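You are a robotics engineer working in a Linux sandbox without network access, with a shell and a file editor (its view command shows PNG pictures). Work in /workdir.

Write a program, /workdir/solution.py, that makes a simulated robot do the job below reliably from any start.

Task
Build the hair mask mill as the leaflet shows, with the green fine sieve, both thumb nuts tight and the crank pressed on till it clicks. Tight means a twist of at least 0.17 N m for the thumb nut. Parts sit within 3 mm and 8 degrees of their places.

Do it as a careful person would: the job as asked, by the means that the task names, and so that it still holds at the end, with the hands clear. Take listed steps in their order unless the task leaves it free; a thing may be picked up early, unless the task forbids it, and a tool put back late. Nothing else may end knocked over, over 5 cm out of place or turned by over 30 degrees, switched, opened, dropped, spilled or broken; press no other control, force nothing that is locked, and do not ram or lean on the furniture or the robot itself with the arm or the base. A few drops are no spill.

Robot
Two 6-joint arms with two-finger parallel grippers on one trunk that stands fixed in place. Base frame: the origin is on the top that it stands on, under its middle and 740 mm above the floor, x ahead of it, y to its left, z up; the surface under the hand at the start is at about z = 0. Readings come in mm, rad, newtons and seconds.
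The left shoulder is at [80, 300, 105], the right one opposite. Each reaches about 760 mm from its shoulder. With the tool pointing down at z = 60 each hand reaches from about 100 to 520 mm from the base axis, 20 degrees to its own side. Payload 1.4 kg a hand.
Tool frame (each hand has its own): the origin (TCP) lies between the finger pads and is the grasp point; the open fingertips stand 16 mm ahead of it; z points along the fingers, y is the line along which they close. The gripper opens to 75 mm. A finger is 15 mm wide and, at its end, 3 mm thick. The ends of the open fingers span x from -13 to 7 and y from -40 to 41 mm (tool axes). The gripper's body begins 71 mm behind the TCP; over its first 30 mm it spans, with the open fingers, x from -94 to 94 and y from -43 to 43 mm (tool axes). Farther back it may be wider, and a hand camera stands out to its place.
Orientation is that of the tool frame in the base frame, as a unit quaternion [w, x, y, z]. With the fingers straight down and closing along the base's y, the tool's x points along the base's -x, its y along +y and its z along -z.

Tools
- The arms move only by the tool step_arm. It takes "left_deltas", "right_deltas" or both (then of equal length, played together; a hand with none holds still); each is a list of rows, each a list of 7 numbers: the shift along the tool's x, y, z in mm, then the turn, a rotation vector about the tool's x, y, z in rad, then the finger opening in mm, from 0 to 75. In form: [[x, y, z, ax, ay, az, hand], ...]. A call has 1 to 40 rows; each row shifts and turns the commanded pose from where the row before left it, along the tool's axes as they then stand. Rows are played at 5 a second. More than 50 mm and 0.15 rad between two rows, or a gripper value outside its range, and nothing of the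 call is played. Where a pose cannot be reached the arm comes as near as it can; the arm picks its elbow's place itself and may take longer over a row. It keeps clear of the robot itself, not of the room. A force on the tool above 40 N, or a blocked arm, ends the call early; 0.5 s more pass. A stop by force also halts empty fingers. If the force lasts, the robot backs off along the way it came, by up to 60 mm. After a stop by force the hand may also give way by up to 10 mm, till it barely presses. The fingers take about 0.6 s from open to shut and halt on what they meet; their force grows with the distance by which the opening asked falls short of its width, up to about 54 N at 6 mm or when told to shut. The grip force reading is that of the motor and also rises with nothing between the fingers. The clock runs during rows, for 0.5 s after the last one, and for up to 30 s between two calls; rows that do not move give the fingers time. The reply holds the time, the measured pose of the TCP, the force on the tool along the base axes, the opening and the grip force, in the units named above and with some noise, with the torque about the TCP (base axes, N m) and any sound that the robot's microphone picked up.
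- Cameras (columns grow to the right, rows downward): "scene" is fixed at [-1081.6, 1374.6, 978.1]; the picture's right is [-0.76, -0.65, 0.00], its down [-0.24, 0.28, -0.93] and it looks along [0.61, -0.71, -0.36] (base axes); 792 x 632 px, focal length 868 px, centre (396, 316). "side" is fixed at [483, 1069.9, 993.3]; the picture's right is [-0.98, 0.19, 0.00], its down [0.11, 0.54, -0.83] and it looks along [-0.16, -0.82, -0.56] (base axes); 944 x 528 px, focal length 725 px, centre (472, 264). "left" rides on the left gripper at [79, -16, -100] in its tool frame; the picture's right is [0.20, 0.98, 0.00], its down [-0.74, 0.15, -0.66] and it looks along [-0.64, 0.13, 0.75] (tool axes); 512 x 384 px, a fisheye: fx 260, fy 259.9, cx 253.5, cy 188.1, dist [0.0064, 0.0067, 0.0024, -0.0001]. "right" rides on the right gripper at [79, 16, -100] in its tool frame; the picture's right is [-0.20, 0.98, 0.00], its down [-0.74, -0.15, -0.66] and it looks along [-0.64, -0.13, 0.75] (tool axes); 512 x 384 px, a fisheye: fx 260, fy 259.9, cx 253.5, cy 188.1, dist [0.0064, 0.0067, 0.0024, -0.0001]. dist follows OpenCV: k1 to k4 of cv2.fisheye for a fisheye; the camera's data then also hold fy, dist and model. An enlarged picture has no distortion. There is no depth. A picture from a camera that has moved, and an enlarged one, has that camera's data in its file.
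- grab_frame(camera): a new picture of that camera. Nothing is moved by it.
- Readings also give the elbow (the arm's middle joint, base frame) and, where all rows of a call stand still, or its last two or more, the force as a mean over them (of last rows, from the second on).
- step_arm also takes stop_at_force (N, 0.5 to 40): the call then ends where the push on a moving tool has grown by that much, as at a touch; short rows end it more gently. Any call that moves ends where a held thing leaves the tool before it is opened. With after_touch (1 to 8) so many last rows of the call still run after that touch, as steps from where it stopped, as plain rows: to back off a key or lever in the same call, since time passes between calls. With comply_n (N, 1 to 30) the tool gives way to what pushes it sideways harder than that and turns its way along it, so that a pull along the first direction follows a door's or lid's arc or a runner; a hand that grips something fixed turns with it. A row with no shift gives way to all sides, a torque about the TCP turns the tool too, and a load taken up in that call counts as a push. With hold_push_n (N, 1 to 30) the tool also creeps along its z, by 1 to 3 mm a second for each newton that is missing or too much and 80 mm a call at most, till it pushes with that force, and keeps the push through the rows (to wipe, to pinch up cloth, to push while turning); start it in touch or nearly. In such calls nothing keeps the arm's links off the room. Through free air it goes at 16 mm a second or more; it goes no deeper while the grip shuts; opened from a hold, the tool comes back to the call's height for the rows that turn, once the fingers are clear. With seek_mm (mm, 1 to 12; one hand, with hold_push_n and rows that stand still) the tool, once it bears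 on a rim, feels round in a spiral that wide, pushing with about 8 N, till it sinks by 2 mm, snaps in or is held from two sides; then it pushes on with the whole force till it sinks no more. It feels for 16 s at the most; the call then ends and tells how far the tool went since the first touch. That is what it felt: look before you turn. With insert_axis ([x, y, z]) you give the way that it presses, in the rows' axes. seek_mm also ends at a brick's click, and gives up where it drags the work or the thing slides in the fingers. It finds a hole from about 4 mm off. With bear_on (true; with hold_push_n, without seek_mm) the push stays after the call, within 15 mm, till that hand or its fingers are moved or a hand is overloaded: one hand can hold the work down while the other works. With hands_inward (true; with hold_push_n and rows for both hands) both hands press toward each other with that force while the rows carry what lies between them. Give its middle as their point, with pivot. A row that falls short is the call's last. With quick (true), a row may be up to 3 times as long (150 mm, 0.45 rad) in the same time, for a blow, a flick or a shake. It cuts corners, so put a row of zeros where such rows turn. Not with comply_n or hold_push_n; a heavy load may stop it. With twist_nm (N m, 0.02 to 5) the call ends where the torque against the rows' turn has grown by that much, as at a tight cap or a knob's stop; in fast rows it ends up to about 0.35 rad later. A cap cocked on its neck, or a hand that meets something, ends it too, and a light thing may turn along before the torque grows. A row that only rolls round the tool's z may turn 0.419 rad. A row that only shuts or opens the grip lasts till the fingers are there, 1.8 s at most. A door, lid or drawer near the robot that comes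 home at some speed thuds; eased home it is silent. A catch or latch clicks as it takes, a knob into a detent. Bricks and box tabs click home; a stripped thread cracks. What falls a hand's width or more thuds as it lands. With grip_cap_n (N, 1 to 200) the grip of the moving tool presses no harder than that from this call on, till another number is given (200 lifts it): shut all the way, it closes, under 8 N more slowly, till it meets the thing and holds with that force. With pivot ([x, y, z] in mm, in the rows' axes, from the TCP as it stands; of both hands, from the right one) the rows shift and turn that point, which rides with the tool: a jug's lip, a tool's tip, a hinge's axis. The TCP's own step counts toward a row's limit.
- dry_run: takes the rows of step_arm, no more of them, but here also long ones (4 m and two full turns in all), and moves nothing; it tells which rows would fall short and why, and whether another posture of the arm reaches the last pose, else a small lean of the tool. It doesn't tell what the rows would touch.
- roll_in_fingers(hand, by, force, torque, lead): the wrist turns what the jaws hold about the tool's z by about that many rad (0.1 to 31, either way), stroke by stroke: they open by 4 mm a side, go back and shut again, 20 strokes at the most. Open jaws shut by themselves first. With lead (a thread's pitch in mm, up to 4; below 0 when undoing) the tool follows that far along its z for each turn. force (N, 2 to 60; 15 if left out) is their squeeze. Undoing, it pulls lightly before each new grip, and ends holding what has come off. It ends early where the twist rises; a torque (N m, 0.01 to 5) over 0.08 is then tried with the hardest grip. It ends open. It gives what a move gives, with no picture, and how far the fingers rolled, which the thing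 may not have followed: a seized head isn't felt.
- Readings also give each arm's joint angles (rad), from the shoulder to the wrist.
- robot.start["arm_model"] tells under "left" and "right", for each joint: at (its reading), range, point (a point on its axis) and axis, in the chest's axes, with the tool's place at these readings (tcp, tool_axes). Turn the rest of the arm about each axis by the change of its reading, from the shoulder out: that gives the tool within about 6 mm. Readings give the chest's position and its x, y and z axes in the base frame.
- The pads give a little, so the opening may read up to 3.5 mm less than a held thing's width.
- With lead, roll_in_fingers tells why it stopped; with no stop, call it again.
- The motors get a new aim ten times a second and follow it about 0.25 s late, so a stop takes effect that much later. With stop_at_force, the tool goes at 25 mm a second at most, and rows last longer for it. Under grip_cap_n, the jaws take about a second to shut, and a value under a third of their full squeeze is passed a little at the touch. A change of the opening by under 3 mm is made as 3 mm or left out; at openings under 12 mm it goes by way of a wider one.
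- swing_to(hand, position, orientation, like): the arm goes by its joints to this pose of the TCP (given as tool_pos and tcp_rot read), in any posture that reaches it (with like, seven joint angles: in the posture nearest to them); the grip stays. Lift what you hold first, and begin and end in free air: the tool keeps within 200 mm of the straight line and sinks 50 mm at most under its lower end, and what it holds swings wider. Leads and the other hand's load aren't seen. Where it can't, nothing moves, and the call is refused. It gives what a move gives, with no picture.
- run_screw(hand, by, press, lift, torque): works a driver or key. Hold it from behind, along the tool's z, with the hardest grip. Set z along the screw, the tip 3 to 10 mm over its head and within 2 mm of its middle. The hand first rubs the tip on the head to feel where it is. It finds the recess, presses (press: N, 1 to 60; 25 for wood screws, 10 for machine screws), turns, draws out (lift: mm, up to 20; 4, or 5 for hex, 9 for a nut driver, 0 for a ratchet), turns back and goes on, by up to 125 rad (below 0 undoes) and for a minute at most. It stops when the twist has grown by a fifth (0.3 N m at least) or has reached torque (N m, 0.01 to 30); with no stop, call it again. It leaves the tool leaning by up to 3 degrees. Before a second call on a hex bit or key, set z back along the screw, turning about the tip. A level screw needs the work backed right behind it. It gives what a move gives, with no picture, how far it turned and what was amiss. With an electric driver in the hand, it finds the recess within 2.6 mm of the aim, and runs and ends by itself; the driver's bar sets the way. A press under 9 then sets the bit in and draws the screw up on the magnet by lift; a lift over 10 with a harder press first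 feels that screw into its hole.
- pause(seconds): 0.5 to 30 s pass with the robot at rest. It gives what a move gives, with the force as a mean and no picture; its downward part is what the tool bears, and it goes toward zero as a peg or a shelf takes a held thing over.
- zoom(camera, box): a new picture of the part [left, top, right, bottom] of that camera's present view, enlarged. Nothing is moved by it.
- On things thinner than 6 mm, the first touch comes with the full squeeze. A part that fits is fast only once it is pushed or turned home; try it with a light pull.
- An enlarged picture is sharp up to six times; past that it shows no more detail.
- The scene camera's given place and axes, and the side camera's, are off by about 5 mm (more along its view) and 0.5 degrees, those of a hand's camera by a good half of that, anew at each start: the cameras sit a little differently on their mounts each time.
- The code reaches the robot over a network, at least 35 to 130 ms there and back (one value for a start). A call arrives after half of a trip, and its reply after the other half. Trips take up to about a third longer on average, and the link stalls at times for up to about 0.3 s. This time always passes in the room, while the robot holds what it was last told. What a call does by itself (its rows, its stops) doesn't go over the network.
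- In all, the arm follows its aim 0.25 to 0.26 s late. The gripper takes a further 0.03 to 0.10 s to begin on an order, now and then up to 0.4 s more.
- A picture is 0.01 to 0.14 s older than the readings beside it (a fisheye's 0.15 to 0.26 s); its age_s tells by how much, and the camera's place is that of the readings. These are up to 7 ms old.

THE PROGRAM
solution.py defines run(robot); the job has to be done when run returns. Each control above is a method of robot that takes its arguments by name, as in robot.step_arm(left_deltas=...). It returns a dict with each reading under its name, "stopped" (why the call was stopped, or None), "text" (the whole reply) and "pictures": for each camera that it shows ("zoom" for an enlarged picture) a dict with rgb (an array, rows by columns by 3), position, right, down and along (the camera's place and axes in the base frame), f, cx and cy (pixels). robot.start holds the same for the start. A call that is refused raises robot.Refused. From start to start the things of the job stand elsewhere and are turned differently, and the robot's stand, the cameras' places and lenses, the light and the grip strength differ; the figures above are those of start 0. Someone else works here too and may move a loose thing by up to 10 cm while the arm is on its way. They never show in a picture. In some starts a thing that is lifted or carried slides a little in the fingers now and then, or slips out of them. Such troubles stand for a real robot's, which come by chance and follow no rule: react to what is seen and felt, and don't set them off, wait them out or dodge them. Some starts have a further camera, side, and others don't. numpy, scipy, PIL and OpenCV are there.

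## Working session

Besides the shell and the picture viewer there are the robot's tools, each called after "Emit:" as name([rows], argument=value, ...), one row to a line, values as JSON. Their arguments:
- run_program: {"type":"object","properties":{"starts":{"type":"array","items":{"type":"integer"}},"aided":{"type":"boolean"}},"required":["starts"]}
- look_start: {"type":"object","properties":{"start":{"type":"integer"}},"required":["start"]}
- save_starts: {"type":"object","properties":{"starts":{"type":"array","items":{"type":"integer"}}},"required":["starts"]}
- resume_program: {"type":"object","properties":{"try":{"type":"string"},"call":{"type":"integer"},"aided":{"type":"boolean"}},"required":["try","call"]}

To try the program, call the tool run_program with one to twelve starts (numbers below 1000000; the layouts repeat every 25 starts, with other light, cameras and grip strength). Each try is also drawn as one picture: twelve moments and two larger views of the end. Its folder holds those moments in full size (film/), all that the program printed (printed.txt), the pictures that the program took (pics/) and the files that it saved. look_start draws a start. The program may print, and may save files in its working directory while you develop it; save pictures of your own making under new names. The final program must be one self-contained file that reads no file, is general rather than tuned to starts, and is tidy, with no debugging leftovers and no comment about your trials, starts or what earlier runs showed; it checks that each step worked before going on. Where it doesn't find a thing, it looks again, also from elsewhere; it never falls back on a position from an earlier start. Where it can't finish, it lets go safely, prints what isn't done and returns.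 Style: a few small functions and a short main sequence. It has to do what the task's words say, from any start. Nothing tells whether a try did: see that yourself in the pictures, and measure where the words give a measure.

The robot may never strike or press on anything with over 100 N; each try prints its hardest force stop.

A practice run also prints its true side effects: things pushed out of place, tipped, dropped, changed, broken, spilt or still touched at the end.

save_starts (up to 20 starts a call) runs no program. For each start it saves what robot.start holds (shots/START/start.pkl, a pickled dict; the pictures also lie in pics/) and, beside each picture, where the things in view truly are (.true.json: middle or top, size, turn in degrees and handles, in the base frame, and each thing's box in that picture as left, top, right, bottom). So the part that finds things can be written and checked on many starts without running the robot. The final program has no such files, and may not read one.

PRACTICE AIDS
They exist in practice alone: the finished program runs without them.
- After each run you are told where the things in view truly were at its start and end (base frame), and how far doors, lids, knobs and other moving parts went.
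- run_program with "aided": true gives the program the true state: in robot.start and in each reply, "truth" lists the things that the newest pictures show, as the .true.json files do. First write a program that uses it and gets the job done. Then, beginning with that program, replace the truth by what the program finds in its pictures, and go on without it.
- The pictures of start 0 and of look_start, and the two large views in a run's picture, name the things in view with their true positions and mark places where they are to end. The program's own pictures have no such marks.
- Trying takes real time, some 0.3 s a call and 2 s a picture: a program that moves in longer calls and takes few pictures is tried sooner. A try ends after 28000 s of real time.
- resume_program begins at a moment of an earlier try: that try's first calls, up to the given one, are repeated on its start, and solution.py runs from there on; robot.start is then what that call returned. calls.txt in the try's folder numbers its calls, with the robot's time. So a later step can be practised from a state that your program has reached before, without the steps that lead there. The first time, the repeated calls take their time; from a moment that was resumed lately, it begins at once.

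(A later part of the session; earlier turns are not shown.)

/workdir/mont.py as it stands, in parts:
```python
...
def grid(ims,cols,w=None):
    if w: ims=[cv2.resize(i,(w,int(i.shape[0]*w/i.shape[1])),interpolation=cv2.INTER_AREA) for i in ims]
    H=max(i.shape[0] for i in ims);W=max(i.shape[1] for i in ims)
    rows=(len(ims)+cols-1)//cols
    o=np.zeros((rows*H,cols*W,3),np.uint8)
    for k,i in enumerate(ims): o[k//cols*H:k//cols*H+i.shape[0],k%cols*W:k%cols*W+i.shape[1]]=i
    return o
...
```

```bash
cd /workdir && cat cal.py && cat t4.py && cat lay.py && python3 lay.py
```

```text
from geo import *; from mont import grid; import pickle,time
def calib(name,views,free,rounds=4,reach0=4,others=None):
    """views: list of [pics,T]"""
    d=dict(DIM[name]);base=make(name)
    for rd in range(rounds):
        S=make(name,d,base);Ds=[make(name,{**d,k:d[k]+.02},base).E[:,:3]-S.E[:,:3] for k in free]
        nv=len(views);N=6*nv+len(free);A=[];b=[];sc=[]
        for v,view in enumerate(views):
            pics,T=view[:2]
            T,s,H,keep=fit(pics,S,T,[10,10,10,.08,.08,.08],reach=reach0 if rd<2 else 2,ret=True,others=view[2] if len(view)>2 else ());view[1]=T;sc.append(round(float(s),2))
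            for pic,ix,u,n,c,px in keep:
                if rd<rounds//2:
                    ix,u0,n=outline(pic,S,T,ix);px=np.linalg.norm(project(pic,app(T,S.E[ix,:3])+[.1,0,0])-u0,axis=1)*10
                    G,at=peaks(pic,u0,n,int(px.max()*3)+3);w=G*np.exp(-.5*(at/(px[:,None]*(1.5 if rd==0 else .8)))**2);k=w.argmax(1);i=np.arange(len(k));c=w[i,k];u=u0+n*at[i,k][:,None]
                X=S.E[ix,:3];f=lambda T,X:((project(pic,app(T,X))-u)*n).sum(1)
                e=f(T,X);J=np.zeros((len(e),N))
                for j in range(6): J[:,6*v+j]=(f(T@twist(np.eye(6)[j]*1e-3),X)-e)*1e3
                for j,D in enumerate(Ds): J[:,6*nv+j]=(f(T,X+D[ix])-e)/.02
                w=np.sqrt(c)/np.maximum(1,.15*px);A.append(J*w[:,None]);b.append(-e*w)
        A=np.concatenate(A);b=np.concatenate(b);H=A.T@A+np.diag(np.r_[np.tile([.01,.01,.01,100,100,100],nv),np.ones(len(free))*.5]);x=np.linalg.solve(H,A.T@b)
        for v in range(nv): views[v][1]=views[v][1]@twist(x[6*v:6*v+6])
        for j,k in enumerate(free): d[k]+=x[6*nv+j]
    sd=np.sqrt(np.diag(np.linalg.inv(H)))[6*nv:]*.5
    print(name,sc,' '.join(f'{k}={d[k]:.2f}({s:.2f})' for k,s in zip(free,sd)))
    S=make(name,d);return [draw(p,S,v[1]) for v in views for p in v[0]]
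if __name__=='__main__':
    from t1 import L,W
    DIM['sieve'].update(r=26,ri=23.6,pr=3.7,top=26.5);DIM['paddle'].update(hh=37.5);DIM['hopper'].update(ew=11,r2=45,ri=42,l0=22,h=45,ez=38);DIM['ring'].update(r=10.25,ri=5.5,rc=6.3,ch=.5)
    F=dict(hopper=([1],[3],[5],[7],'r0 z1 r1 r2 ri h ew ez px hr l0 l1 lz'),sieve=([9],[11],[13],[15],'ri h pr top ch'),ring=([17],[19],[21],[23],'h ri rc ch'),paddle=([25],[27],[29],[31],'hr hh sr'),cup=([33],[37],[39],'r0 h ri'),
       stand=([41,42,43],[45,46,47],[49,50,51],[73,74,75],[77,78,79],[81,82,83],'b c h ro ri rh px pr ph sr top ch'),bar=([67],[69],[71],'b h px hr cr'),nut=([53],'h ri'))
    ims={}
    for name,f in F.items():
        views=[]
        for g in f[:-1]:
            l=L[g[0]];n,p,y=W[l['tag']];S=make(n);pic=l['pic'];T0=inv(cam_read(pic))@pose(Rz(np.radians(y)),p)
            if n=='stand' and l['hand']=='right': T0=T0@twist([25,-3,-10,-.07,-.07,-.01])
            if n=='cup': T0=T0@twist([14,-23,-2,-.06,0,-.05])
            T,s=slide(pic,S,T0,25);T=fit([pic],S,T,[10,10,10,.08,.08,.08],reach=6)[0];views.append([[L[i]['pic'] for i in g],T])
        ims[name]=calib(name,views,f[-1].split(),8)
    cv2.imwrite('pics/a.png',grid([ims['hopper'][1],ims['hopper'][3],ims['sieve'][3],ims['paddle'][2],ims['stand'][1],ims['stand'][7],ims['stand'][14],ims['stand'][15]],4))
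from geo import *; from base import *
from scipy.optimize import least_squares
D=pickle.load(open('standfits.pkl','rb'));Tw=pose(Rz(-np.pi/2),[331,-2,0])
np.set_printoptions(precision=2,suppress=True,linewidth=200)
for h in SIDE:
    d=[x for x in D if x['hand']==h];c,M=cam_in_tool(h)
    tr=[pose(q2R(x['r'][h+'_tcp_rot']),x['r'][h+'_tool_pos']) for x in d]
    C=np.mean([inv(t)@x['cam'] for t,x in zip(tr,d)],0);U,_,V=np.linalg.svd(C[:3,:3]);C[:3,:3]=U@V
    print(C[:3].tolist())
    Q=[ik(h,*(lambda t:(t[:3,3],t[:3,:3]))(x['cam']@inv(C))) for x in d];E=[ik(h,x['cp'],x['cR'])-q for x,q in zip(d,Q)]
    print('cmd-meas deg');print(np.degrees(E).T)
    def res(v,use,show=False):
        out=[]
        for x,q,e in zip(d,Q,E):
            a1=q[1];a2=q[1]+q[2]-np.pi/2;a3=a2+q[3];l3=np.cos(a3)*.2+np.sin(a3)*.0;l2=.25*np.cos(a2)+.06*np.sin(a2)+l3;l1=.264*np.sin(a1)*1.3+l2
            qq=q+v[:6]+use[0]*np.array([0,l1*v[12],l2*v[13],l3*v[14],0,0])+use[1]*v[15:21]*np.clip(e/.008,-1,1)+use[3]*v[27:33]*(q-np.mean(Q,0))
            p,R=fk(h,qq);T=inv(pose(R,p)@C@twist(v[6:12]))@Tw@twist(v[21:27]*use[2])
            r=untwist(inv(x['T'])@T);out.append(np.linalg.cholesky(x['H']).T@r*.5)
            if show: out[-1]=np.r_[app(inv(x['T'])@T,[0,0,130])-[0,0,130],r[3:]*57.3]
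        if show: return np.array(out)
        return np.r_[np.concatenate(out),v/np.r_[[.05]*6,[3]*3,[.006]*3,[.1]*3,[.01]*6,[2,2,2,.005,.005,.005],[.03]*6]]
    for use in ([0,0,0,0],[1,0,0,0],[1,1,0,0],[1,1,1,0],[1,1,1,1]):
        s=least_squares(res,np.zeros(33),args=(use,),x_scale='jac',loss='soft_l1');v=s.x
        print(h,use,round(s.cost,1),'rms',res(v,use,True).std(0),'\n off',np.degrees(v[:6]),'cam',v[6:9],np.degrees(v[9:12]),'sag',v[12:15],'back',np.degrees(v[15:21]),'w',v[21:24],np.degrees(v[24:27]),'gain',v[27:33]*100)
import json,glob,pickle,sys
import numpy as np
def things(s):
    T={}
    for f in glob.glob(f'shots/{s}/pics/*.true.json'):
        for t in json.load(open(f))['things']:
            T[(t['name'],tuple(t['centre']))]=t
    return list(T.values())
if __name__=='__main__':
  for s in range(28):
    d=pickle.load(open(f'shots/{s}/start.pkl','rb'))
    print('==',s,{c:np.round(p['position']).tolist() for c,p in d['pictures'].items()})
    print('   ','; '.join(f"{t['name']} {t['centre'][0]:.0f},{t['centre'][1]:.0f},{t['centre'][2]:.0f} y{t['yaw']:.0f}"+(f" t{t['tilt']}" if t['tilt'] else '') for t in sorted(things(s),key=lambda t:t['name']) if 'comb' not in t['name']))
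== 0 {'scene': [-1082.0, 1375.0, 978.0], 'right': [322.0, -278.0, 224.0], 'left': [320.0, 278.0, 217.0], 'side': [483.0, 1070.0, 993.0]}
    bridge bar 432,-259,5 y-106; brush back 291,212,16 y-90; brush frame 423,403,4 y2; catch cup 164,-223,29 y136; crank 446,-52,10 y73 t90; fine sieve 154,-471,13 y179; mill hopper 317,-454,23 y9; mill paddle 310,-587,36 y-100; mill stand 331,-202,70 y-90; spacer ring 252,-605,5 y46; thumb nut 375,29,7 y-166; thumb nut 242,-226,7 y-104
== 1 {'scene': [580.0, 962.0, 1193.0], 'right': [322.0, -277.0, 228.0], 'left': [320.0, 278.0, 221.0], 'side': [-1614.0, 1884.0, 1540.0]}
    bridge bar 205,150,5 y-160; brush back 291,412,16 y-90; catch cup 136,-164,29 y-172; coarse sieve 266,-152,13 y-90; crank 414,173,10 y-119 t90; fine sieve 380,-202,13 y85; mill hopper 411,-319,23 y153; mill paddle 147,-426,36 y162; spacer ring 227,-294,5 y-87; thumb nut 344,241,7 y167; thumb nut 219,41,7 y9; thumb screw 396,298,16 y-90
== 2 {'scene': [-863.0, 1278.0, 1396.0], 'right': [322.0, -277.0, 223.0], 'left': [320.0, 278.0, 207.0], 'side': [582.0, 174.0, 1394.0]}
    bridge bar 424,11,5 y-81; brush back 291,412,16 y-90; catch cup 449,-147,29 y-85; coarse sieve 266,-152,13 y-90; crank 192,5,10 y-124 t90; fine sieve 357,-136,13 y-85; mill hopper 406,-269,23 y-22; mill paddle 234,-408,36 y-171; spacer ring 193,-229,5 y-34; thumb nut 174,75,7 y-69; thumb nut 434,183,7 y-122; thumb screw 396,298,16 y-90
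== 3 {'scene': [469.0, -572.0, 1357.0], 'right': [320.0, -283.0, 226.0], 'left': [320.0, 279.0, 218.0], 'side': [-1338.0, 1394.0, 466.0]}
    bridge bar 471,-493,5 y103; brush back 291,112,16 y-90; brush cushion 283,303,6 y-5; brush frame 423,303,4 y2; catch cup 125,-530,29 y61; crank 431,-156,10 y-138 t90; fine sieve 120,-634,13 y-141; mill hopper 376,-555,23 y88; mill paddle 205,-341,36 y-87; mill stand 331,-302,70 y-90; spacer ring 272,-549,5 y75; thumb nut 326,-120,7 y-152; thumb nut 191,-248,7 y-158
== 4 {'scene': [566.0, 914.0, 1236.0], 'right': [321.0, -279.0, 223.0], 'left': [320.0, 277.0, 215.0], 'side': [-1293.0, 1480.0, 1531.0]}
    bridge bar 375,-185,5 y92; brush back 291,412,16 y-90; catch cup 137,-25,29 y90; coarse sieve 266,-152,13 y-90; crank 468,-36,10 y173 t90; fine sieve 481,-329,13 y-45; mill hopper 200,-249,23 y175; mill paddle 307,-424,36 y-5; spacer ring 310,-225,5 y-51; thumb nut 354,158,7 y-100; thumb nut 225,125,7 y-52; thumb screw 396,298,16 y-90
== 5 {'scene': [-889.0, 1684.0, 1017.0], 'right': [321.0, -279.0, 224.0], 'left': [320.0, 277.0, 216.0], 'side': [-1768.0, 1961.0, 1423.0]}
    bridge bar 432,11,5 y-101; brush back 241,462,16 y-90; catch cup 347,-347,29 y-127; crank 432,287,10 y-54 t90; fine sieve 280,-197,13 y-53; leaflet 583,-72,133 y-90; leaflet 583,518,133 y-90; mill hopper 28,-126,23 y-171; mill paddle 155,-262,36 y-177; spacer ring 360,-277,5 y167; thumb nut 276,233,7 y24; thumb screw 346,348,16 y-90
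== 6 {'scene': [-1217.0, 1478.0, 1034.0], 'right': [321.0, -279.0, 223.0], 'left': [320.0, 277.0, 214.0], 'side': [-208.0, 1404.0, 1309.0]}
    bridge bar 449,91,5 y-54; brush back 291,412,16 y-90; catch cup 381,-147,29 y62; coarse sieve 266,-152,13 y-90; crank 139,47,10 y-74 t90; fine sieve 186,-104,13 y4; mill hopper 292,-316,23 y92; mill paddle 160,-349,36 y-105; spacer ring 422,-34,5 y-8; thumb nut 256,112,7 y-151; thumb nut 320,201,7 y-166; thumb screw 396,298,16 y-90
== 7 {'scene': [-1073.0, 1178.0, 1400.0], 'right': [322.0, -278.0, 222.0], 'left': [320.0, 278.0, 214.0], 'side': [567.0, -40.0, 1398.0]}
    bridge bar 453,62,5 y-132; brush back 291,412,16 y-90; catch cup 157,3,29 y-150; coarse sieve 266,-152,13 y-90; crank 449,-78,10 y-91 t90; fine sieve 227,-303,13 y-98; mill hopper 461,-352,23 y-83; mill paddle 349,-429,36 y-53; spacer ring 281,-371,5 y-90; thumb nut 355,133,7 y-7; thumb nut 427,216,7 y64; thumb screw 396,298,16 y-90
== 8 {'scene': [422.0, 620.0, 1468.0], 'right': [322.0, -278.0, 223.0], 'left': [321.0, 278.0, 215.0], 'side': [-1646.0, 2379.0, 447.0]}
    bridge bar 191,23,5 y-104; brush back 291,412,16 y-90; catch cup 483,-397,29 y73; coarse sieve 266,-152,13 y-90; crank 471,171,10 y137 t90; fine sieve 326,-430,13 y-76; mill hopper 406,-207,23 y-71; mill paddle 179,-416,36 y25; spacer ring 182,-272,5 y-152; thumb nut 480,90,7 y-139; thumb nut 462,-69,7 y150; thumb screw 396,298,16 y-90
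== 9 {'scene': [299.0, -336.0, 1427.0], 'right': [320.0, -278.0, 225.0], 'left': [319.0, 277.0, 208.0], 'side': [-1228.0, 1051.0, 1429.0]}
    bridge bar 364,-27,5 y-101; catch cup 119,0,29 y74; crank 304,162,10 y98 t90; fine sieve 228,107,13 y-73; leaflet 534,418,133 y-90; leaflet 505,-139,133 y-90; mill hopper 251,-305,23 y-11; mill paddle 409,-427,36 y124; spacer ring 312,-172,5 y-144; thumb nut 67,-142,7 y-130; thumb nut 193,180,7 y-153; thumb screw 296,248,16 y-90
== 10 {'scene': [605.0, 1506.0, 352.0], 'right': [322.0, -278.0, 223.0], 'left': [319.0, 278.0, 215.0], 'side': [-642.0, 2265.0, 405.0]}
    bridge bar 460,-84,5 y-61; brush back 291,412,16 y-90; catch cup 478,-407,29 y-52; coarse sieve 266,-152,13 y-90; crank 477,86,10 y108 t90; fine sieve 204,63,13 y107; leaflet 633,-122,133 y-90; mill hopper 350,-268,23 y-19; mill paddle 491,-222,36 y84; thumb nut 404,153,7 y63; thumb nut 226,189,7 y146; thumb screw 396,298,16 y-90
== 11 {'scene': [381.0, -387.0, 1436.0], 'right': [322.0, -278.0, 223.0], 'left': [320.0, 279.0, 214.0], 'side': [-1465.0, 2344.0, 708.0]}
    bridge bar 435,-44,5 y98; brush back 291,312,16 y-90; catch cup 425,-405,29 y-35; coarse sieve 266,-252,13 y-90; crank 545,79,10 y-119 t90; fine sieve 302,90,13 y179; mill hopper 205,-86,23 y88; mill paddle 199,-392,36 y-10; spacer ring 410,-277,5 y99; thumb nut 355,-266,7 y165; thumb nut 390,123,7 y164; thumb screw 396,198,16 y-90
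== 12 {'scene': [-787.0, 1621.0, 1126.0], 'right': [321.0, -279.0, 224.0], 'left': [321.0, 278.0, 218.0], 'side': [-1115.0, 2522.0, 938.0]}
    bridge bar 225,230,5 y143; brush back 241,462,16 y-90; catch cup 236,-353,29 y83; crank 358,232,10 y168 t90; fine sieve 126,-75,13 y-5; leaflet 566,-119,133 y-91; mill hopper 344,-197,23 y-17; mill paddle 105,-172,36 y-171; spacer ring 303,-343,5 y-136; thumb nut 428,56,7 y-124; thumb nut 121,35,7 y-78; thumb screw 346,348,16 y-90
== 13 {'scene': [-595.0, 1303.0, 1466.0], 'right': [322.0, -278.0, 223.0], 'left': [321.0, 277.0, 214.0], 'side': [352.0, 722.0, 1465.0]}
    bridge bar 417,80,5 y100; brush back 241,462,16 y-90; catch cup 428,-329,29 y-8; crank 184,46,10 y-100 t90; fine sieve 328,-80,13 y-168; leaflet 583,-72,133 y-90; mill hopper 304,-209,23 y-6; mill paddle 160,-258,36 y-106; spacer ring 75,-44,5 y-44; thumb nut 49,106,7 y140; thumb nut 446,274,7 y147; thumb screw 346,348,16 y-90
== 14 {'scene': [-1184.0, 1613.0, 1251.0], 'right': [320.0, -278.0, 230.0], 'left': [320.0, 278.0, 230.0], 'side': [575.0, 556.0, 1308.0]}
    bridge bar 145,9,5 y-23; brush back 291,212,16 y-90; brush frame 423,403,4 y2; catch cup 216,-153,29 y93; crank 459,-69,10 y109 t90; fine sieve 456,-284,13 y86; mill hopper 367,-453,23 y11; mill paddle 65,-418,36 y119; mill stand 331,-202,70 y-90; spacer ring 388,-551,5 y-28; thumb nut 529,-5,7 y134; thumb nut 448,30,7 y-102
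== 15 {'scene': [-842.0, 1774.0, 892.0], 'right': [322.0, -278.0, 223.0], 'left': [320.0, 278.0, 209.0], 'side': [-931.0, 2648.0, 702.0]}
    bridge bar 200,196,5 y3; brush back 291,462,16 y-90; catch cup 435,270,29 y-167; coarse sieve 266,-102,13 y-90; crank 427,-10,10 y-51 t90; fine sieve 129,-112,13 y79; mill hopper 264,-242,23 y1; mill paddle 456,-244,36 y146; spacer ring 485,-107,5 y-95; thumb nut 230,-36,7 y79; thumb nut 426,137,7 y154; thumb screw 396,348,16 y-90
== 16 {'scene': [-587.0, 1672.0, 939.0], 'right': [321.0, -278.0, 222.0], 'left': [320.0, 278.0, 214.0], 'side': [-1588.0, 1351.0, 720.0]}
    bridge bar 171,28,5 y-68; brush back 291,362,16 y-90; catch cup 441,61,29 y-57; coarse sieve 266,-202,13 y-90; crank 206,162,10 y-70 t90; fine sieve 355,-195,13 y-92; mill hopper 310,-305,23 y-3; mill paddle 495,-441,36 y-118; spacer ring 192,-238,5 y-31; thumb nut 496,-27,7 y130; thumb nut 448,-33,7 y157; thumb screw 396,248,16 y-90
== 17 {'scene': [182.0, 1666.0, 416.0], 'right': [322.0, -278.0, 223.0], 'left': [321.0, 278.0, 220.0], 'side': [-1408.0, 1275.0, 1551.0]}
    bridge bar 405,110,5 y-135; brush back 291,312,16 y-90; catch cup 180,-46,29 y88; coarse sieve 266,-252,13 y-90; crank 199,105,10 y-135 t90; fine sieve 428,-255,13 y154; mill hopper 335,-387,23 y154; mill paddle 175,-422,36 y-89; spacer ring 455,-529,5 y-68; thumb nut 189,31,7 y108; thumb nut 501,-170,7 y2; thumb screw 396,198,16 y-90
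== 18 {'scene': [492.0, 533.0, 1413.0], 'right': [320.0, -279.0, 225.0], 'left': [320.0, 277.0, 217.0], 'side': [-1437.0, 1144.0, 1111.0]}
    bridge bar 179,66,5 y158; brush back 291,312,16 y-90; catch cup 393,-245,29 y171; coarse sieve 266,-252,13 y-90; crank 192,-90,10 y-71 t90; fine sieve 446,-3,13 y-50; mill hopper 408,-379,23 y-39; mill paddle 146,-354,36 y158; spacer ring 191,-496,5 y-67; thumb nut 374,86,7 y-72; thumb nut 426,-151,7 y85; thumb screw 396,198,16 y-90
== 19 {'scene': [-81.0, -18.0, 641.0], 'right': [322.0, -278.0, 223.0], 'left': [321.0, 277.0, 215.0], 'side': [-72.0, 1339.0, 1227.0]}
    bridge bar 238,-111,5 y98; brush back 291,312,16 y-90; catch cup 340,-308,29 y7; coarse sieve 266,-252,13 y-90; crank 484,-42,10 y-73 t90; fine sieve 199,-444,13 y-18; mill hopper 387,-456,23 y-25; mill paddle 460,-232,36 y-100; spacer ring 371,-237,5 y78; thumb nut 242,143,7 y-70; thumb nut 344,114,7 y57; thumb screw 396,198,16 y-90
== 20 {'scene': [-1409.0, 1310.0, 1519.0], 'right': [321.0, -278.0, 224.0], 'left': [320.0, 278.0, 216.0], 'side': [-306.0, 1602.0, 1519.0]}
    bridge bar 462,13,5 y5; brush back 291,312,16 y-90; catch cup 366,-259,29 y-154; coarse sieve 266,-252,13 y-90; crank 317,111,10 y33 t90; fine sieve 178,-70,13 y114; mill hopper 382,-490,23 y142; mill paddle 96,-443,36 y-26; spacer ring 177,-327,5 y89; thumb nut 142,2,7 y-81; thumb nut 130,-153,7 y90; thumb screw 396,198,16 y-90
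== 21 {'scene': [-1303.0, 1223.0, 1026.0], 'right': [81.0, -521.0, 223.0], 'left': [321.0, 278.0, 215.0], 'side': [-280.0, 1167.0, 1367.0]}
    bridge bar 425,-238,5 y92; brush back 291,212,16 y-90; brush cushion 283,403,6 y-5; brush frame 423,403,4 y2; catch cup 173,-539,29 y103; crank 217,-139,10 y-105 t90; fine sieve 403,-610,13 y-122; mill hopper 351,-458,23 y-9; mill paddle 296,-623,36 y-9; spacer ring 473,-494,5 y-126; thumb nut 275,-48,7 y178; thumb nut 541,-118,7 y37
== 22 {'scene': [-1657.0, 1146.0, 1544.0], 'right': [320.0, -277.0, 222.0], 'left': [320.0, 278.0, 231.0], 'side': [514.0, -271.0, 1295.0]}
    bridge bar 338,66,5 y147; catch cup 215,-436,29 y176; crank 105,43,10 y103 t90; fine sieve 55,-477,13 y107; leaflet 533,-222,133 y-90; leaflet 533,368,133 y-90; mill hopper 291,-298,23 y-15; mill paddle 80,-174,36 y162; spacer ring 382,-408,5 y-160; thumb nut 327,-61,7 y177; thumb nut 216,41,7 y-21; thumb screw 296,198,16 y-90
== 23 {'scene': [419.0, -197.0, 1419.0], 'right': [321.0, -278.0, 223.0], 'left': [320.0, 277.0, 215.0], 'side': [-1568.0, 1636.0, 1231.0]}
    bridge bar 467,48,5 y-60; brush back 291,462,16 y-90; catch cup 384,-105,29 y-46; coarse sieve 266,-102,13 y-90; crank 474,212,10 y89 t90; fine sieve 171,-37,13 y169; mill hopper 381,-298,23 y177; mill paddle 279,-187,36 y-94; spacer ring 144,-122,5 y-86; thumb nut 239,66,7 y114; thumb nut 168,174,7 y-7; thumb screw 396,348,16 y-90
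== 24 {'scene': [-719.0, 1516.0, 1260.0], 'right': [322.0, -278.0, 223.0], 'left': [321.0, 278.0, 215.0], 'side': [-1160.0, 1752.0, 739.0]}
    bridge bar 399,53,5 y118; brush back 241,462,16 y-90; catch cup 358,-92,29 y-77; crank 121,108,10 y108 t90; fine sieve 80,-166,13 y63; leaflet 583,518,133 y-90; mill hopper 324,-252,23 y-26; mill paddle 149,-333,36 y57; spacer ring 111,-45,5 y27; thumb nut 262,225,7 y78; thumb nut 154,-9,7 y-107; thumb screw 346,348,16 y-90
== 25 {'scene': [-83.0, -29.0, 642.0], 'right': [321.0, -278.0, 224.0], 'left': [320.0, 278.0, 219.0], 'side': [588.0, 654.0, 1217.0]}
    bridge bar 432,-259,5 y-106; brush back 291,212,16 y-90; brush frame 423,403,4 y2; catch cup 164,-223,29 y136; crank 446,-52,10 y73 t90; fine sieve 154,-471,13 y179; mill hopper 317,-454,23 y9; mill paddle 310,-587,36 y-100; mill stand 331,-202,70 y-90; spacer ring 252,-605,5 y46; thumb nut 375,29,7 y-166; thumb nut 242,-226,7 y-104
== 26 {'scene': [-1408.0, 1125.0, 1239.0], 'right': [322.0, -278.0, 228.0], 'left': [320.0, 278.0, 220.0], 'side': [595.0, 239.0, 1400.0]}
    bridge bar 205,150,5 y-160; brush back 291,412,16 y-90; catch cup 136,-164,29 y-172; coarse sieve 266,-152,13 y-90; crank 414,173,10 y-119 t90; fine sieve 380,-202,13 y85; mill hopper 411,-319,23 y153; mill paddle 147,-426,36 y162; spacer ring 227,-294,5 y-87; thumb nut 344,241,7 y167; thumb nut 219,41,7 y9; thumb screw 396,298,16 y-90
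== 27 {'scene': [598.0, -193.0, 1306.0], 'right': [322.0, -278.0, 223.0], 'left': [321.0, 278.0, 207.0], 'side': [-903.0, 1148.0, 1478.0]}
    bridge bar 424,11,5 y-81; brush back 291,412,16 y-90; catch cup 449,-147,29 y-85; coarse sieve 266,-152,13 y-90; crank 192,5,10 y-124 t90; fine sieve 357,-136,13 y-85; mill hopper 406,-269,23 y-22; mill paddle 234,-408,36 y-171; spacer ring 193,-229,5 y-34; thumb nut 174,75,7 y-69; thumb nut 434,183,7 y-122; thumb screw 396,298,16 y-90
```

View /workdir/start0/pics/000_side.png

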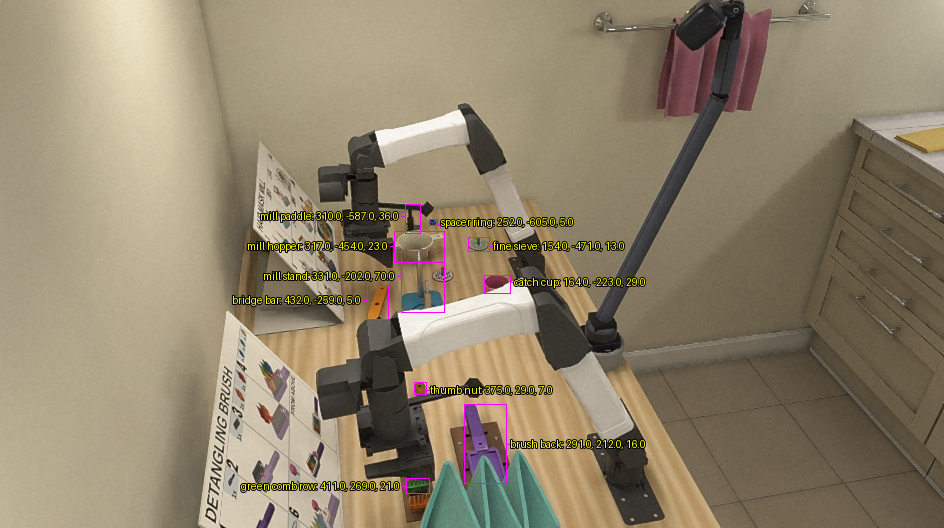

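View /workdir/start0/pics/000_scene.png

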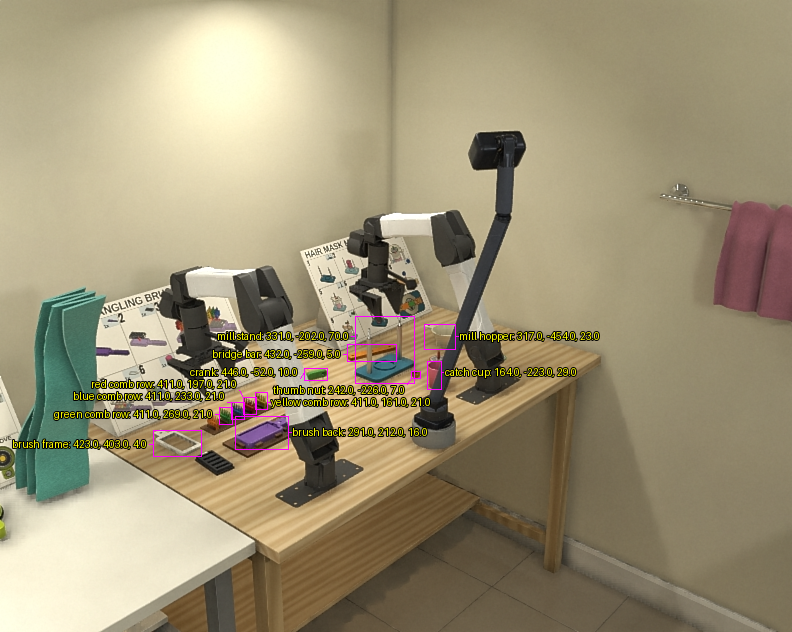

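```bash
cd /workdir && cat mont.py && python3 -c "
import pickle,cv2
from mont import grid
L=pickle.load(open('runs/008_start17/log.pkl','rb'))
print([(i,l['tag'],l['pic']['rgb'].shape) for i,l in enumerate(L)])
cv2.imwrite('pics/a.png',grid([l['pic']['rgb'][...,::-1] for l in L[-4:]],2))
"
```

```text
import pickle,numpy as np,cv2
def grid(ims,cols,w=None):
    if w: ims=[cv2.resize(i,(w,int(i.shape[0]*w/i.shape[1])),interpolation=cv2.INTER_AREA) for i in ims]
    H=max(i.shape[0] for i in ims);W=max(i.shape[1] for i in ims)
    rows=(len(ims)+cols-1)//cols
    o=np.zeros((rows*H,cols*W,3),np.uint8)
    for k,i in enumerate(ims): o[k//cols*H:k//cols*H+i.shape[0],k%cols*W:k%cols*W+i.shape[1]]=i
    return o
if __name__=='__main__':
    D=[pickle.load(open(f'shots/{s}/start.pkl','rb')) for s in range(28)]
    cv2.imwrite('pics/m_right.png',grid([d['pictures']['right']['rgb'][...,::-1] for d in D[1:13]],4))
    cv2.imwrite('pics/m_scene.png',grid([D[i]['pictures']['scene']['rgb'][...,::-1] for i in (3,9,19,25)],2))Traceback (most recent call last):
  File "<string>", line 5, in <module>
    print([(i,l['tag'],l['pic']['rgb'].shape) for i,l in enumerate(L)])
                       ~^^^^^^^
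KeyError: 'pic'
```

```bash
cd /workdir && ls runs/008_start17/pics | head -50; python3 -c "
import pickle,cv2
from mont import grid
L=pickle.load(open('runs/008_start17/log.pkl','rb'))
print([(i,list(l.keys())) for i,l in enumerate(L)][:3], len(L))
L=pickle.load(open('runs/007_start1/log.pkl','rb'))
print([(i,l['tag'],l['hand'][0],l['pic']['rgb'].shape[0]) for i,l in enumerate(L)])
"
```

```text
000_left.json
000_left.png
000_right.json
000_right.png
000_scene.json
000_scene.png
000_side.json
000_side.png
002_zoom.json
002_zoom.png
003_zoom.json
003_zoom.png
006_zoom.json
006_zoom.png
007_zoom.json
007_zoom.png
009_zoom.json
009_zoom.png
010_zoom.json
010_zoom.png
013_zoom.json
013_zoom.png
014_zoom.json
014_zoom.png
016_zoom.json
016_zoom.png
017_zoom.json
017_zoom.png
018_zoom.json
018_zoom.png
019_zoom.json
019_zoom.png
020_zoom.json
020_zoom.png
[(0, ['tag', 'hand', 'pic', 'r']), (1, ['tag', 'hand', 'pic', 'r']), (2, ['tag', 'hand', 'pic', 'r'])] 14
[(0, 'mill hopper full', 'r', 384), (1, 'mill hopper', 'r', 512), (2, 'mill hopper full', 'r', 384), (3, 'mill hopper', 'r', 512), (4, 'mill hopper full', 'r', 384), (5, 'mill hopper', 'r', 512), (6, 'mill hopper full', 'r', 384), (7, 'mill hopper', 'r', 512), (8, 'fine sieve full', 'r', 384), (9, 'fine sieve', 'r', 512), (10, 'fine sieve full', 'r', 384), (11, 'fine sieve', 'r', 512), (12, 'fine sieve full', 'r', 384), (13, 'fine sieve', 'r', 512), (14, 'fine sieve full', 'r', 384), (15, 'fine sieve', 'r', 512), (16, 'spacer ring full', 'r', 384), (17, 'spacer ring', 'r', 512), (18, 'spacer ring full', 'r', 384), (19, 'spacer ring', 'r', 512), (20, 'spacer ring full', 'r', 384), (21, 'spacer ring', 'r', 512), (22, 'spacer ring full', 'r', 384), (23, 'spacer ring', 'r', 512), (24, 'mill paddle full', 'r', 384), (25, 'mill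 paddle', 'r', 512), (26, 'mill paddle full', 'r', 384), (27, 'mill paddle', 'r', 512), (28, 'mill paddle full', 'r', 384), (29, 'mill paddle', 'r', 512), (30, 'mill paddle full', 'r', 384), (31, 'mill paddle', 'r', 512), (32, 'catch cup full', 'r', 384), (33, 'catch cup', 'r', 512), (34, 'catch cup full', 'r', 384), (35, 'catch cup', 'r', 512), (36, 'catch cup full', 'r', 384), (37, 'catch cup', 'r', 512), (38, 'catch cup full', 'r', 384), (39, 'catch cup', 'r', 512), (40, 'stand full', 'r', 384), (41, 'stand', 'r', 512), (42, 'post', 'r', 512), (43, 'post', 'r', 512), (44, 'stand full', 'r', 384), (45, 'stand', 'r', 512), (46, 'post', 'r', 512), (47, 'post', 'r', 512), (48, 'stand full', 'r', 384), (49, 'stand', 'r', 512), (50, 'post', 'r', 512), (51, 'post', 'r', 512), (52, 'thumb nut full', 'l', 384), (53, 'thumb nut', 'l', 512), (54, 'thumb nut full', 'l', 384), (55, 'thumb nut', 'l', 512), (56, 'thumb nut full', 'l', 384), (57, 'thumb nut', 'l', 512), (58, 'thumb nut full', 'l', 384), (59, 'thumb nut', 'l', 512), (60, 'crank full', 'l', 384), (61, 'crank', 'l', 512), (62, 'crank full', 'l', 384), (63, 'crank', 'l', 512), (64, 'crank full', 'l', 384), (65, 'crank', 'l', 512), (66, 'bridge bar full', 'l', 384), (67, 'bridge bar', 'l', 512), (68, 'bridge bar full', 'l', 384), (69, 'bridge bar', 'l', 512), (70, 'bridge bar full', 'l', 384), (71, 'bridge bar', 'l', 512), (72, 'stand full', 'l', 384), (73, 'stand', 'l', 512), (74, 'post', 'l', 512), (75, 'post', 'l', 512), (76, 'stand full', 'l', 384), (77, 'stand', 'l', 512), (78, 'post', 'l', 512), (79, 'post', 'l', 512), (80, 'stand full', 'l', 384), (81, 'stand', 'l', 512), (82, 'post', 'l', 512), (83, 'post', 'l', 512)]
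```

```bash
cd /workdir && python3 -c "
import pickle,cv2
from mont import grid
ims=[cv2.imread(f'runs/008_start17/pics/0{i}_zoom.png') for i in (17,18,19,20)]
L=pickle.load(open('runs/007_start1/log.pkl','rb'))
ims+=[L[i]['pic']['rgb'][...,::-1] for i in (61,63,65,53,27,29,11,3)]
cv2.imwrite('pics/a.png',grid(ims,4,400))
"
```

```text
(no output)
```

View /workdir/pics/a.png

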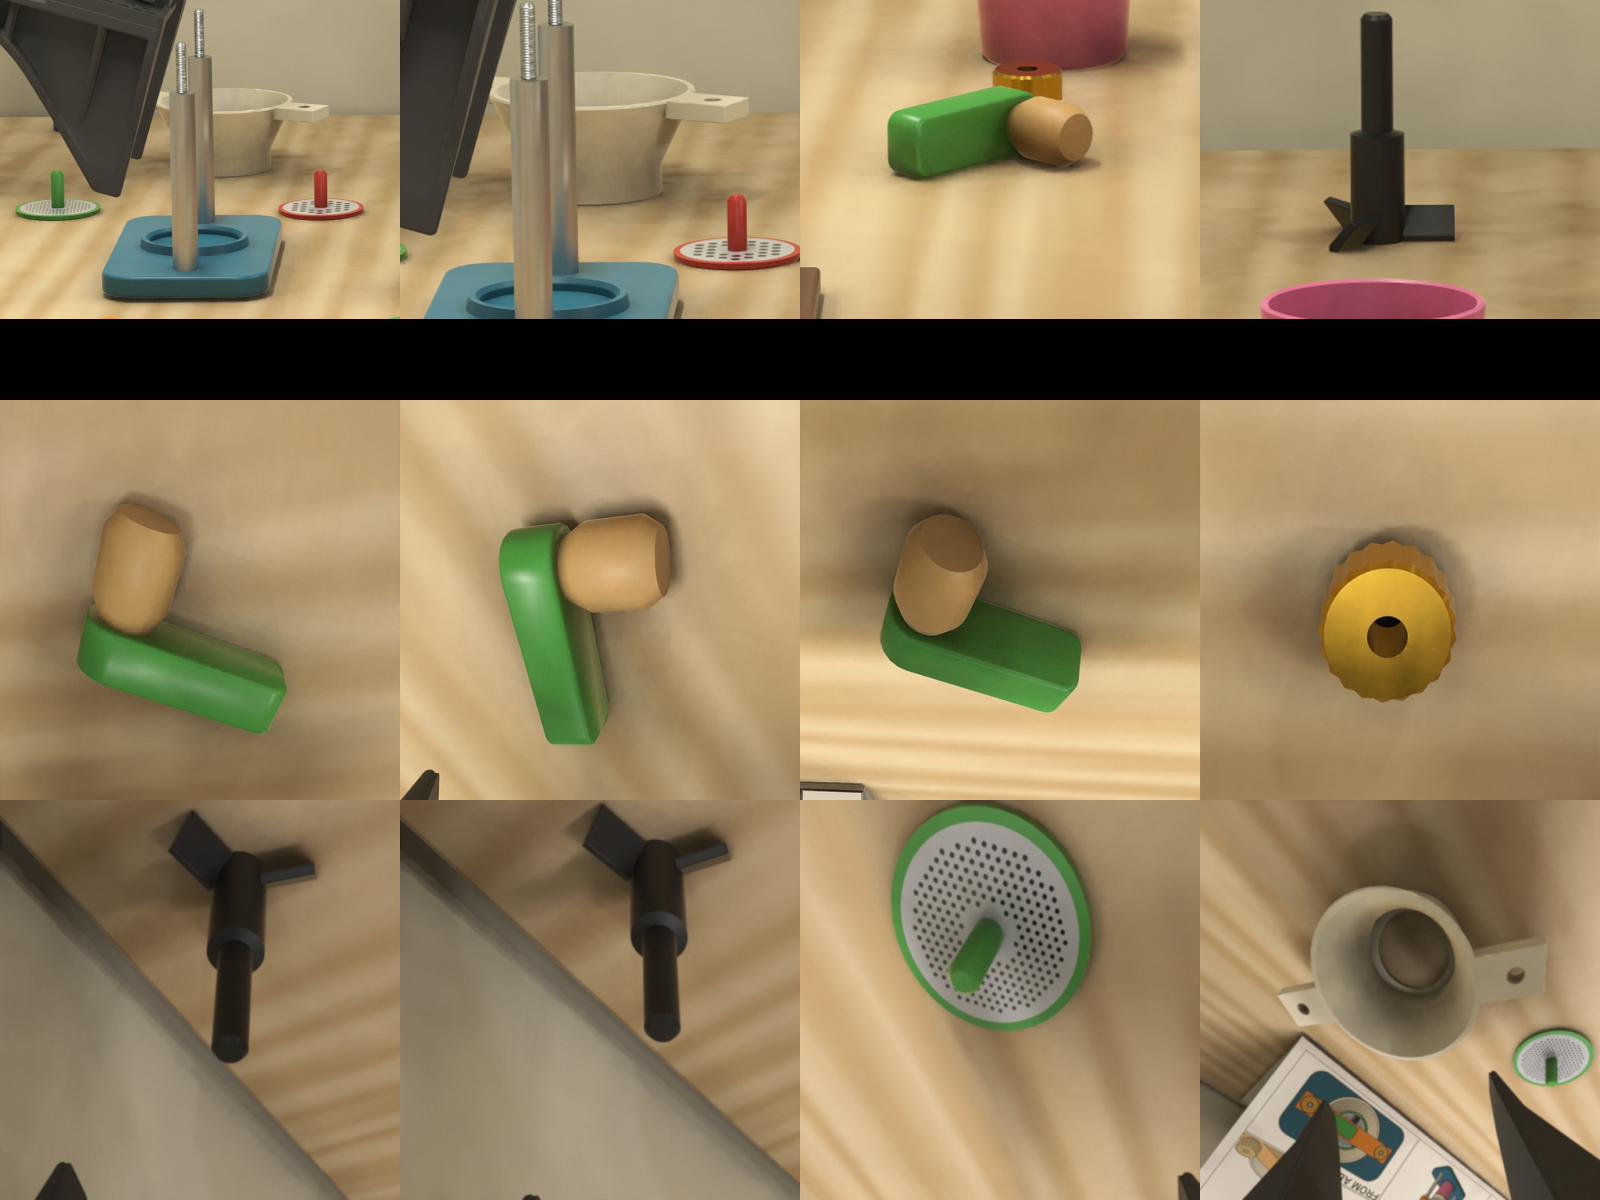

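```bash
cd /workdir && sed -n '/^def run/,$p' solution.py; head -c 2500 runs/009_start14/printed.txt; python3 -c "
import json;d=json.load(open('shots/19/pics/'+sorted(__import__('os').listdir('shots/19/pics'))[2]));print(json.dumps(d)[:900])"
```

```text
def run(robot):
    h=Hand(robot,'right');rng=np.random.default_rng(1);D=[]
    h.goq(ik('right',np.array([380,-200,165.]),tool(.3,.3,.5)),still=2)
    B=np.radians([.5,1.05,1.2,1.,.85,.9])
    q=meas(h);h.play([fk('right',q)],still=1)
    for mode in (1,2,3):
      for k in range(45):
        q=meas(h);a=rng.uniform(.7,2.0 if mode==1 else 1.6,6)*rng.choice([-1,1],6)*(rng.random(6)<.7)
        h.play([fk('right',q+a*B)]*(1,2,5)[mode-1]+[fk('right',q)],still=1)
        D.append((mode,a*B,meas(h)-q))
    LOG.append(D);dump()
{"time_s": 0.0, "things": [{"name": "catch cup", "centre": [340.0, -308.0, 29.0], "size": [58.0, 57.0, 58.0], "yaw": 7.0, "tilt": 0, "foot_top_z": [0.0, 58.0]}, {"name": "mill hopper", "centre": [387.0, -456.0, 23.0], "size": [144.0, 91.0, 46.0], "yaw": -25.0, "tilt": 0, "foot_top_z": [0.0, 46.0]}, {"name": "fine sieve", "centre": [199.0, -444.0, 13.0], "size": [52.0, 52.0, 26.0], "yaw": -18.0, "tilt": 0, "foot_top_z": [0.0, 26.0]}, {"name": "mill paddle", "centre": [460.0, -232.0, 36.0], "size": [47.0, 41.0, 72.0], "yaw": -100.0, "tilt": 0, "foot_top_z": [0.0, 72.0]}, {"name": "bridge bar", "centre": [238.0, -111.0, 5.0], "size": [146.0, 24.0, 10.0], "yaw": 98.0, "tilt": 0, "foot_top_z": [0.0, 10.0]}, {"name": "spacer ring", "centre": [371.0, -237.0, 5.0], "size": [21.0, 20.0, 9.0], "yaw": 78.0, "tilt": 0, "foot_top_z": [0.0, 9.0]}, {"name": "thumb nut", "centre": [242.0, 143.0, 7.0], "
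```

```bash
cd /workdir && python3 -c "
import pickle,numpy as np
D=pickle.load(open('runs/009_start14/log.pkl','rb'))[-1]
for j in (0,1,2,3,4):
  for m in (1,2,3):
    d=sorted((round(np.degrees(x[1][j]),2),round(np.degrees(x[2][j]),2)) for x in D if x[0]==m and x[1][j]!=0)
    print(j+1,m,' '.join(f'{a}:{b}' for a,b in d))
"; grep -n "def meas" -A6 solution.py
```

```text
1 1 -0.96:-0.05 -0.93:-0.13 -0.89:-0.07 -0.84:-0.16 -0.84:-0.03 -0.79:-0.17 -0.73:-0.13 -0.69:-0.05 -0.68:-0.04 -0.66:0.02 -0.63:-0.05 -0.59:-0.02 -0.57:-0.08 -0.53:-0.12 -0.5:-0.04 -0.46:-0.01 0.4:0.0 0.43:-0.04 0.44:0.03 0.49:0.02 0.49:0.04 0.55:-0.01 0.59:0.01 0.63:0.03 0.63:0.04 0.68:0.02 0.69:0.03 0.76:-0.04 0.76:0.0 0.87:0.08 0.95:-0.02 0.97:0.07
1 2 -0.67:-0.25 -0.56:-0.07 -0.56:0.07 -0.55:-0.29 -0.51:-0.07 -0.46:0.0 -0.45:-0.02 -0.44:-0.07 -0.42:-0.09 0.37:-0.09 0.37:0.0 0.38:-0.02 0.4:-0.01 0.41:-0.12 0.41:-0.01 0.47:0.02 0.48:-0.03 0.49:-0.08 0.5:-0.07 0.53:-0.09 0.56:0.04 0.57:-0.04 0.57:0.05 0.59:-0.02 0.65:0.04 0.69:0.03 0.71:-0.08 0.73:-0.02 0.77:-0.08 0.8:0.1
1 3 -0.78:-0.22 -0.6:-0.37 -0.52:-0.12 -0.51:-0.06 -0.5:-0.15 -0.5:-0.06 -0.48:-0.15 -0.38:-0.07 -0.36:-0.1 0.39:-0.03 0.42:-0.02 0.46:-0.09 0.48:0.04 0.49:-0.01 0.49:0.11 0.57:-0.09 0.57:0.03 0.57:0.08 0.58:-0.09 0.58:0.03 0.62:-0.12 0.63:-0.05 0.65:0.05 0.65:0.14 0.67:-0.09 0.71:-0.04 0.78:-0.03 0.8:-0.01
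2 1 -2.05:-0.01 -1.93:-0.07 -1.88:0.04 -1.85:-0.21 -1.73:-0.13 -1.65:-0.01 -1.62:-0.05 -1.48:-0.05 -1.42:-0.02 -1.34:-0.0 -1.31:0.06 -1.28:-0.04 -1.27:-0.01 -1.23:-0.01 -1.22:0.0 -1.17:0.0 -0.98:-0.01 -0.89:0.03 -0.81:0.01 -0.78:-0.02 -0.74:0.04 0.76:0.0 0.9:-0.01 1.18:-0.0 1.26:0.05 1.39:-0.06 1.43:-0.01 1.49:-0.02 1.52:0.07 1.92:-0.01 1.92:0.15
2 2 -1.66:-0.38 -1.64:-0.66 -1.57:-0.41 -1.46:-0.18 -1.44:-0.31 -1.39:-0.06 -1.38:-0.38 -1.37:-0.52 -1.19:-0.04 -1.16:-0.2 -1.16:-0.12 -1.08:0.01 -1.06:0.03 -0.94:-0.0 -0.82:0.01 -0.79:-0.01 -0.78:0.04 0.76:0.05 0.88:0.02 0.9:0.03 0.92:-0.0 1.09:-0.01 1.15:0.16 1.18:-0.02 1.19:0.06 1.2:0.16 1.28:0.04 1.29:0.12 1.31:-0.1 1.34:0.03 1.38:0.07 1.57:0.28 1.57:0.64 1.64:0.1 1.64:0.19 1.65:0.19
2 3 -1.6:-1.01 -1.57:-0.61 -1.49:-0.64 -1.47:-0.8 -1.39:-0.61 -1.37:-0.85 -1.37:-0.47 -1.24:-0.15 -1.18:-0.22 -1.17:-0.51 -1.12:-0.16 -1.11:-0.22 -1.09:-0.27 -0.96:-0.05 -0.95:-0.38 -0.95:-0.05 -0.92:0.0 -0.91:-0.19 -0.89:-0.05 -0.89:0.01 0.76:-0.04 0.85:-0.03 0.92:-0.08 1.01:0.07 1.03:-0.02 1.16:0.06 1.19:-0.05 1.27:0.09 1.28:-0.04 1.28:0.09 1.35:0.17 1.51:0.03 1.58:0.57
3 1 -2.27:-0.06 -2.13:-0.07 -1.97:-0.1 -1.71:0.03 -1.68:0.09 -1.66:-0.02 -1.47:-0.01 -1.46:0.02 -1.44:0.02 -1.37:-0.13 -1.17:0.0 -1.17:0.06 -1.09:0.06 -1.06:0.0 -1.05:0.0 -1.05:0.04 -0.97:0.0 -0.9:0.04 0.99:0.03 1.15:-0.02 1.15:0.16 1.49:0.16 1.58:0.66 1.75:0.52 1.85:0.27 2.1:0.75 2.14:0.87 2.27:0.62 2.31:0.51 2.35:0.61
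3 2 -1.78:-0.06 -1.73:0.05 -1.7:0.13 -1.6:0.01 -1.55:-0.02 -1.55:0.05 -1.44:0.02 -1.4:-0.08 -1.22:0.01 -1.19:-0.09 -1.19:-0.04 -1.13:-0.02 -1.09:-0.03 -0.88:0.0 -0.87:-0.01 -0.86:-0.01 -0.86:0.01 -0.84:0.04 1.06:0.26 1.09:0.37 1.1:0.32 1.16:0.3 1.31:0.67 1.44:1.02 1.53:0.92 1.66:0.98 1.73:1.14 1.84:1.45 1.85:0.91 1.85:1.18
3 3 -1.75:-0.41 -1.58:-0.0 -1.53:0.01 -1.49:0.04 -1.47:-0.05 -1.47:-0.04 -1.47:-0.03 -1.46:-0.01 -1.4:-0.06 -1.4:-0.06 -1.34:0.12 -1.33:-0.02 -1.33:0.02 -1.28:-0.1 -1.12:-0.0 -1.08:0.0 -1.03:0.03 -1.0:-0.02 -0.9:0.05 0.9:0.54 1.01:0.4 1.01:0.71 1.11:0.85 1.31:0.62 1.43:0.95 1.47:0.06 1.56:1.29 1.57:1.35 1.64:0.99 1.69:0.57 1.76:1.28 1.83:1.28
4 1 -1.99:-0.42 -1.98:-0.37 -1.93:-0.31 -1.88:-0.1 -1.86:-0.39 -1.8:-0.21 -1.76:-0.09 -1.71:-0.13 -1.62:-0.16 -1.48:-0.01 -1.35:-0.11 -1.28:-0.1 -1.05:0.02 -0.96:-0.01 -0.93:0.0 -0.91:-0.09 -0.83:0.0 -0.73:0.06 0.78:-0.09 0.87:-0.03 0.96:0.02 0.98:-0.07 1.12:0.03 1.58:0.02 1.6:0.32 1.62:0.1 1.68:0.16 1.71:0.11 1.77:0.22 1.84:0.36
4 2 -1.56:-0.74 -1.48:-0.47 -1.36:-0.6 -1.34:-0.45 -1.32:-0.56 -1.3:-0.52 -1.22:-0.31 -1.0:-0.06 -0.74:0.0 0.7:-0.07 0.71:-0.05 0.72:0.11 0.74:-0.01 0.75:-0.11 0.85:0.13 0.93:0.17 0.98:0.13 0.99:0.11 1.0:0.08 1.03:-0.0 1.19:0.1 1.26:0.34 1.38:0.27 1.39:0.25 1.43:0.34 1.56:0.41
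4 3 -1.6:-0.85 -1.59:-0.84 -1.55:-0.96 -1.53:-0.96 -1.53:-0.53 -1.42:-0.89 -1.42:-0.64 -1.25:-0.53 -1.22:-0.94 -1.18:-0.62 -1.16:-0.74 -1.13:-0.41 -1.11:-0.24 -1.09:-0.32 -1.0:0.02 -0.85:-0.4 -0.85:-0.15 -0.84:-0.25 -0.82:-0.04 -0.74:-0.35 0.72:0.01 0.85:-0.01 1.02:0.13 1.14:0.29 1.16:0.31 1.35:0.48 1.4:0.02 1.43:0.58 1.44:0.4 1.53:0.57 1.54:0.59 1.58:0.53
5 1 -1.62:-0.03 -1.52:-0.0 -1.5:-0.05 -1.39:-0.06 -1.36:-0.01 -1.35:-0.07 -1.34:0.0 -1.18:-0.08 -1.15:-0.0 -1.04:-0.04 -0.9:0.01 -0.88:0.0 -0.67:0.0 -0.65:0.01 0.73:0.02 0.86:0.02 0.88:-0.0 0.89:-0.02 0.91:0.02 0.91:0.07 1.06:-0.01 1.06:0.01 1.17:0.06 1.24:-0.03 1.27:0.04 1.36:0.01 1.46:0.04 1.52:-0.01 1.57:0.21
5 2 -1.34:-0.1 -1.32:-0.1 -1.26:-0.11 -1.24:0.0 -1.21:-0.04 -1.12:0.02 -1.11:-0.09 -1.09:-0.06 -1.09:-0.03 -1.01:-0.04 -0.99:-0.01 -0.93:-0.03 -0.89:-0.07 -0.81:0.02 -0.68:-0.07 -0.67:0.0 -0.64:-0.02 0.66:0.06 0.77:0.02 0.93:-0.05 0.93:-0.02 0.95:0.07 0.97:0.02 0.99:0.02 1.03:0.09 1.04:0.06 1.12:0.16 1.14:0.2 1.17:0.02 1.23:-0.06 1.24:0.01 1.31:0.25 1.32:0.16
5 3 -1.27:-0.18 -1.26:-0.14 -1.23:-0.17 -1.22:-0.26 -1.19:-0.0 -1.14:-0.15 -1.11:-0.15 -1.1:-0.07 -1.01:-0.0 -1.0:0.54 -0.99:0.06 -0.92:0.0 -0.86:-0.05 -0.86:-0.04 -0.83:0.13 -0.78:-0.08 -0.78:-0.03 -0.77:0.01 -0.67:0.01 -0.66:-0.01 -0.63:-0.07 -0.62:0.01 0.63:-0.01 0.64:0.04 0.77:-0.05 0.79:-0.0 0.82:0.03 0.84:-0.04 0.91:-0.06 0.96:0.14 1.09:0.05 1.12:0.26 1.16:0.06 1.17:0.25 1.24:0.39 1.29:0.13 1.29:0.31
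79:def meas(h):
80-    q=readq(h.name,h.r);J=np.array([(fk(h.name,q+d*1e-4)[0]-fk(h.name,q)[0])/1e-4 for d in np.eye(6)]).T
81-    q=(q+ik(h.name,h.p,h.R))/2
82-    return q+J.T@np.linalg.solve(J@J.T+np.eye(3)*100,h.p-fk(h.name,q)[0])
83-def run(robot):
84-    h=Hand(robot,'right');rng=np.random.default_rng(1);D=[]
85-    h.goq(ik('right',np.array([380,-200,165.]),tool(.3,.3,.5)),still=2)
```

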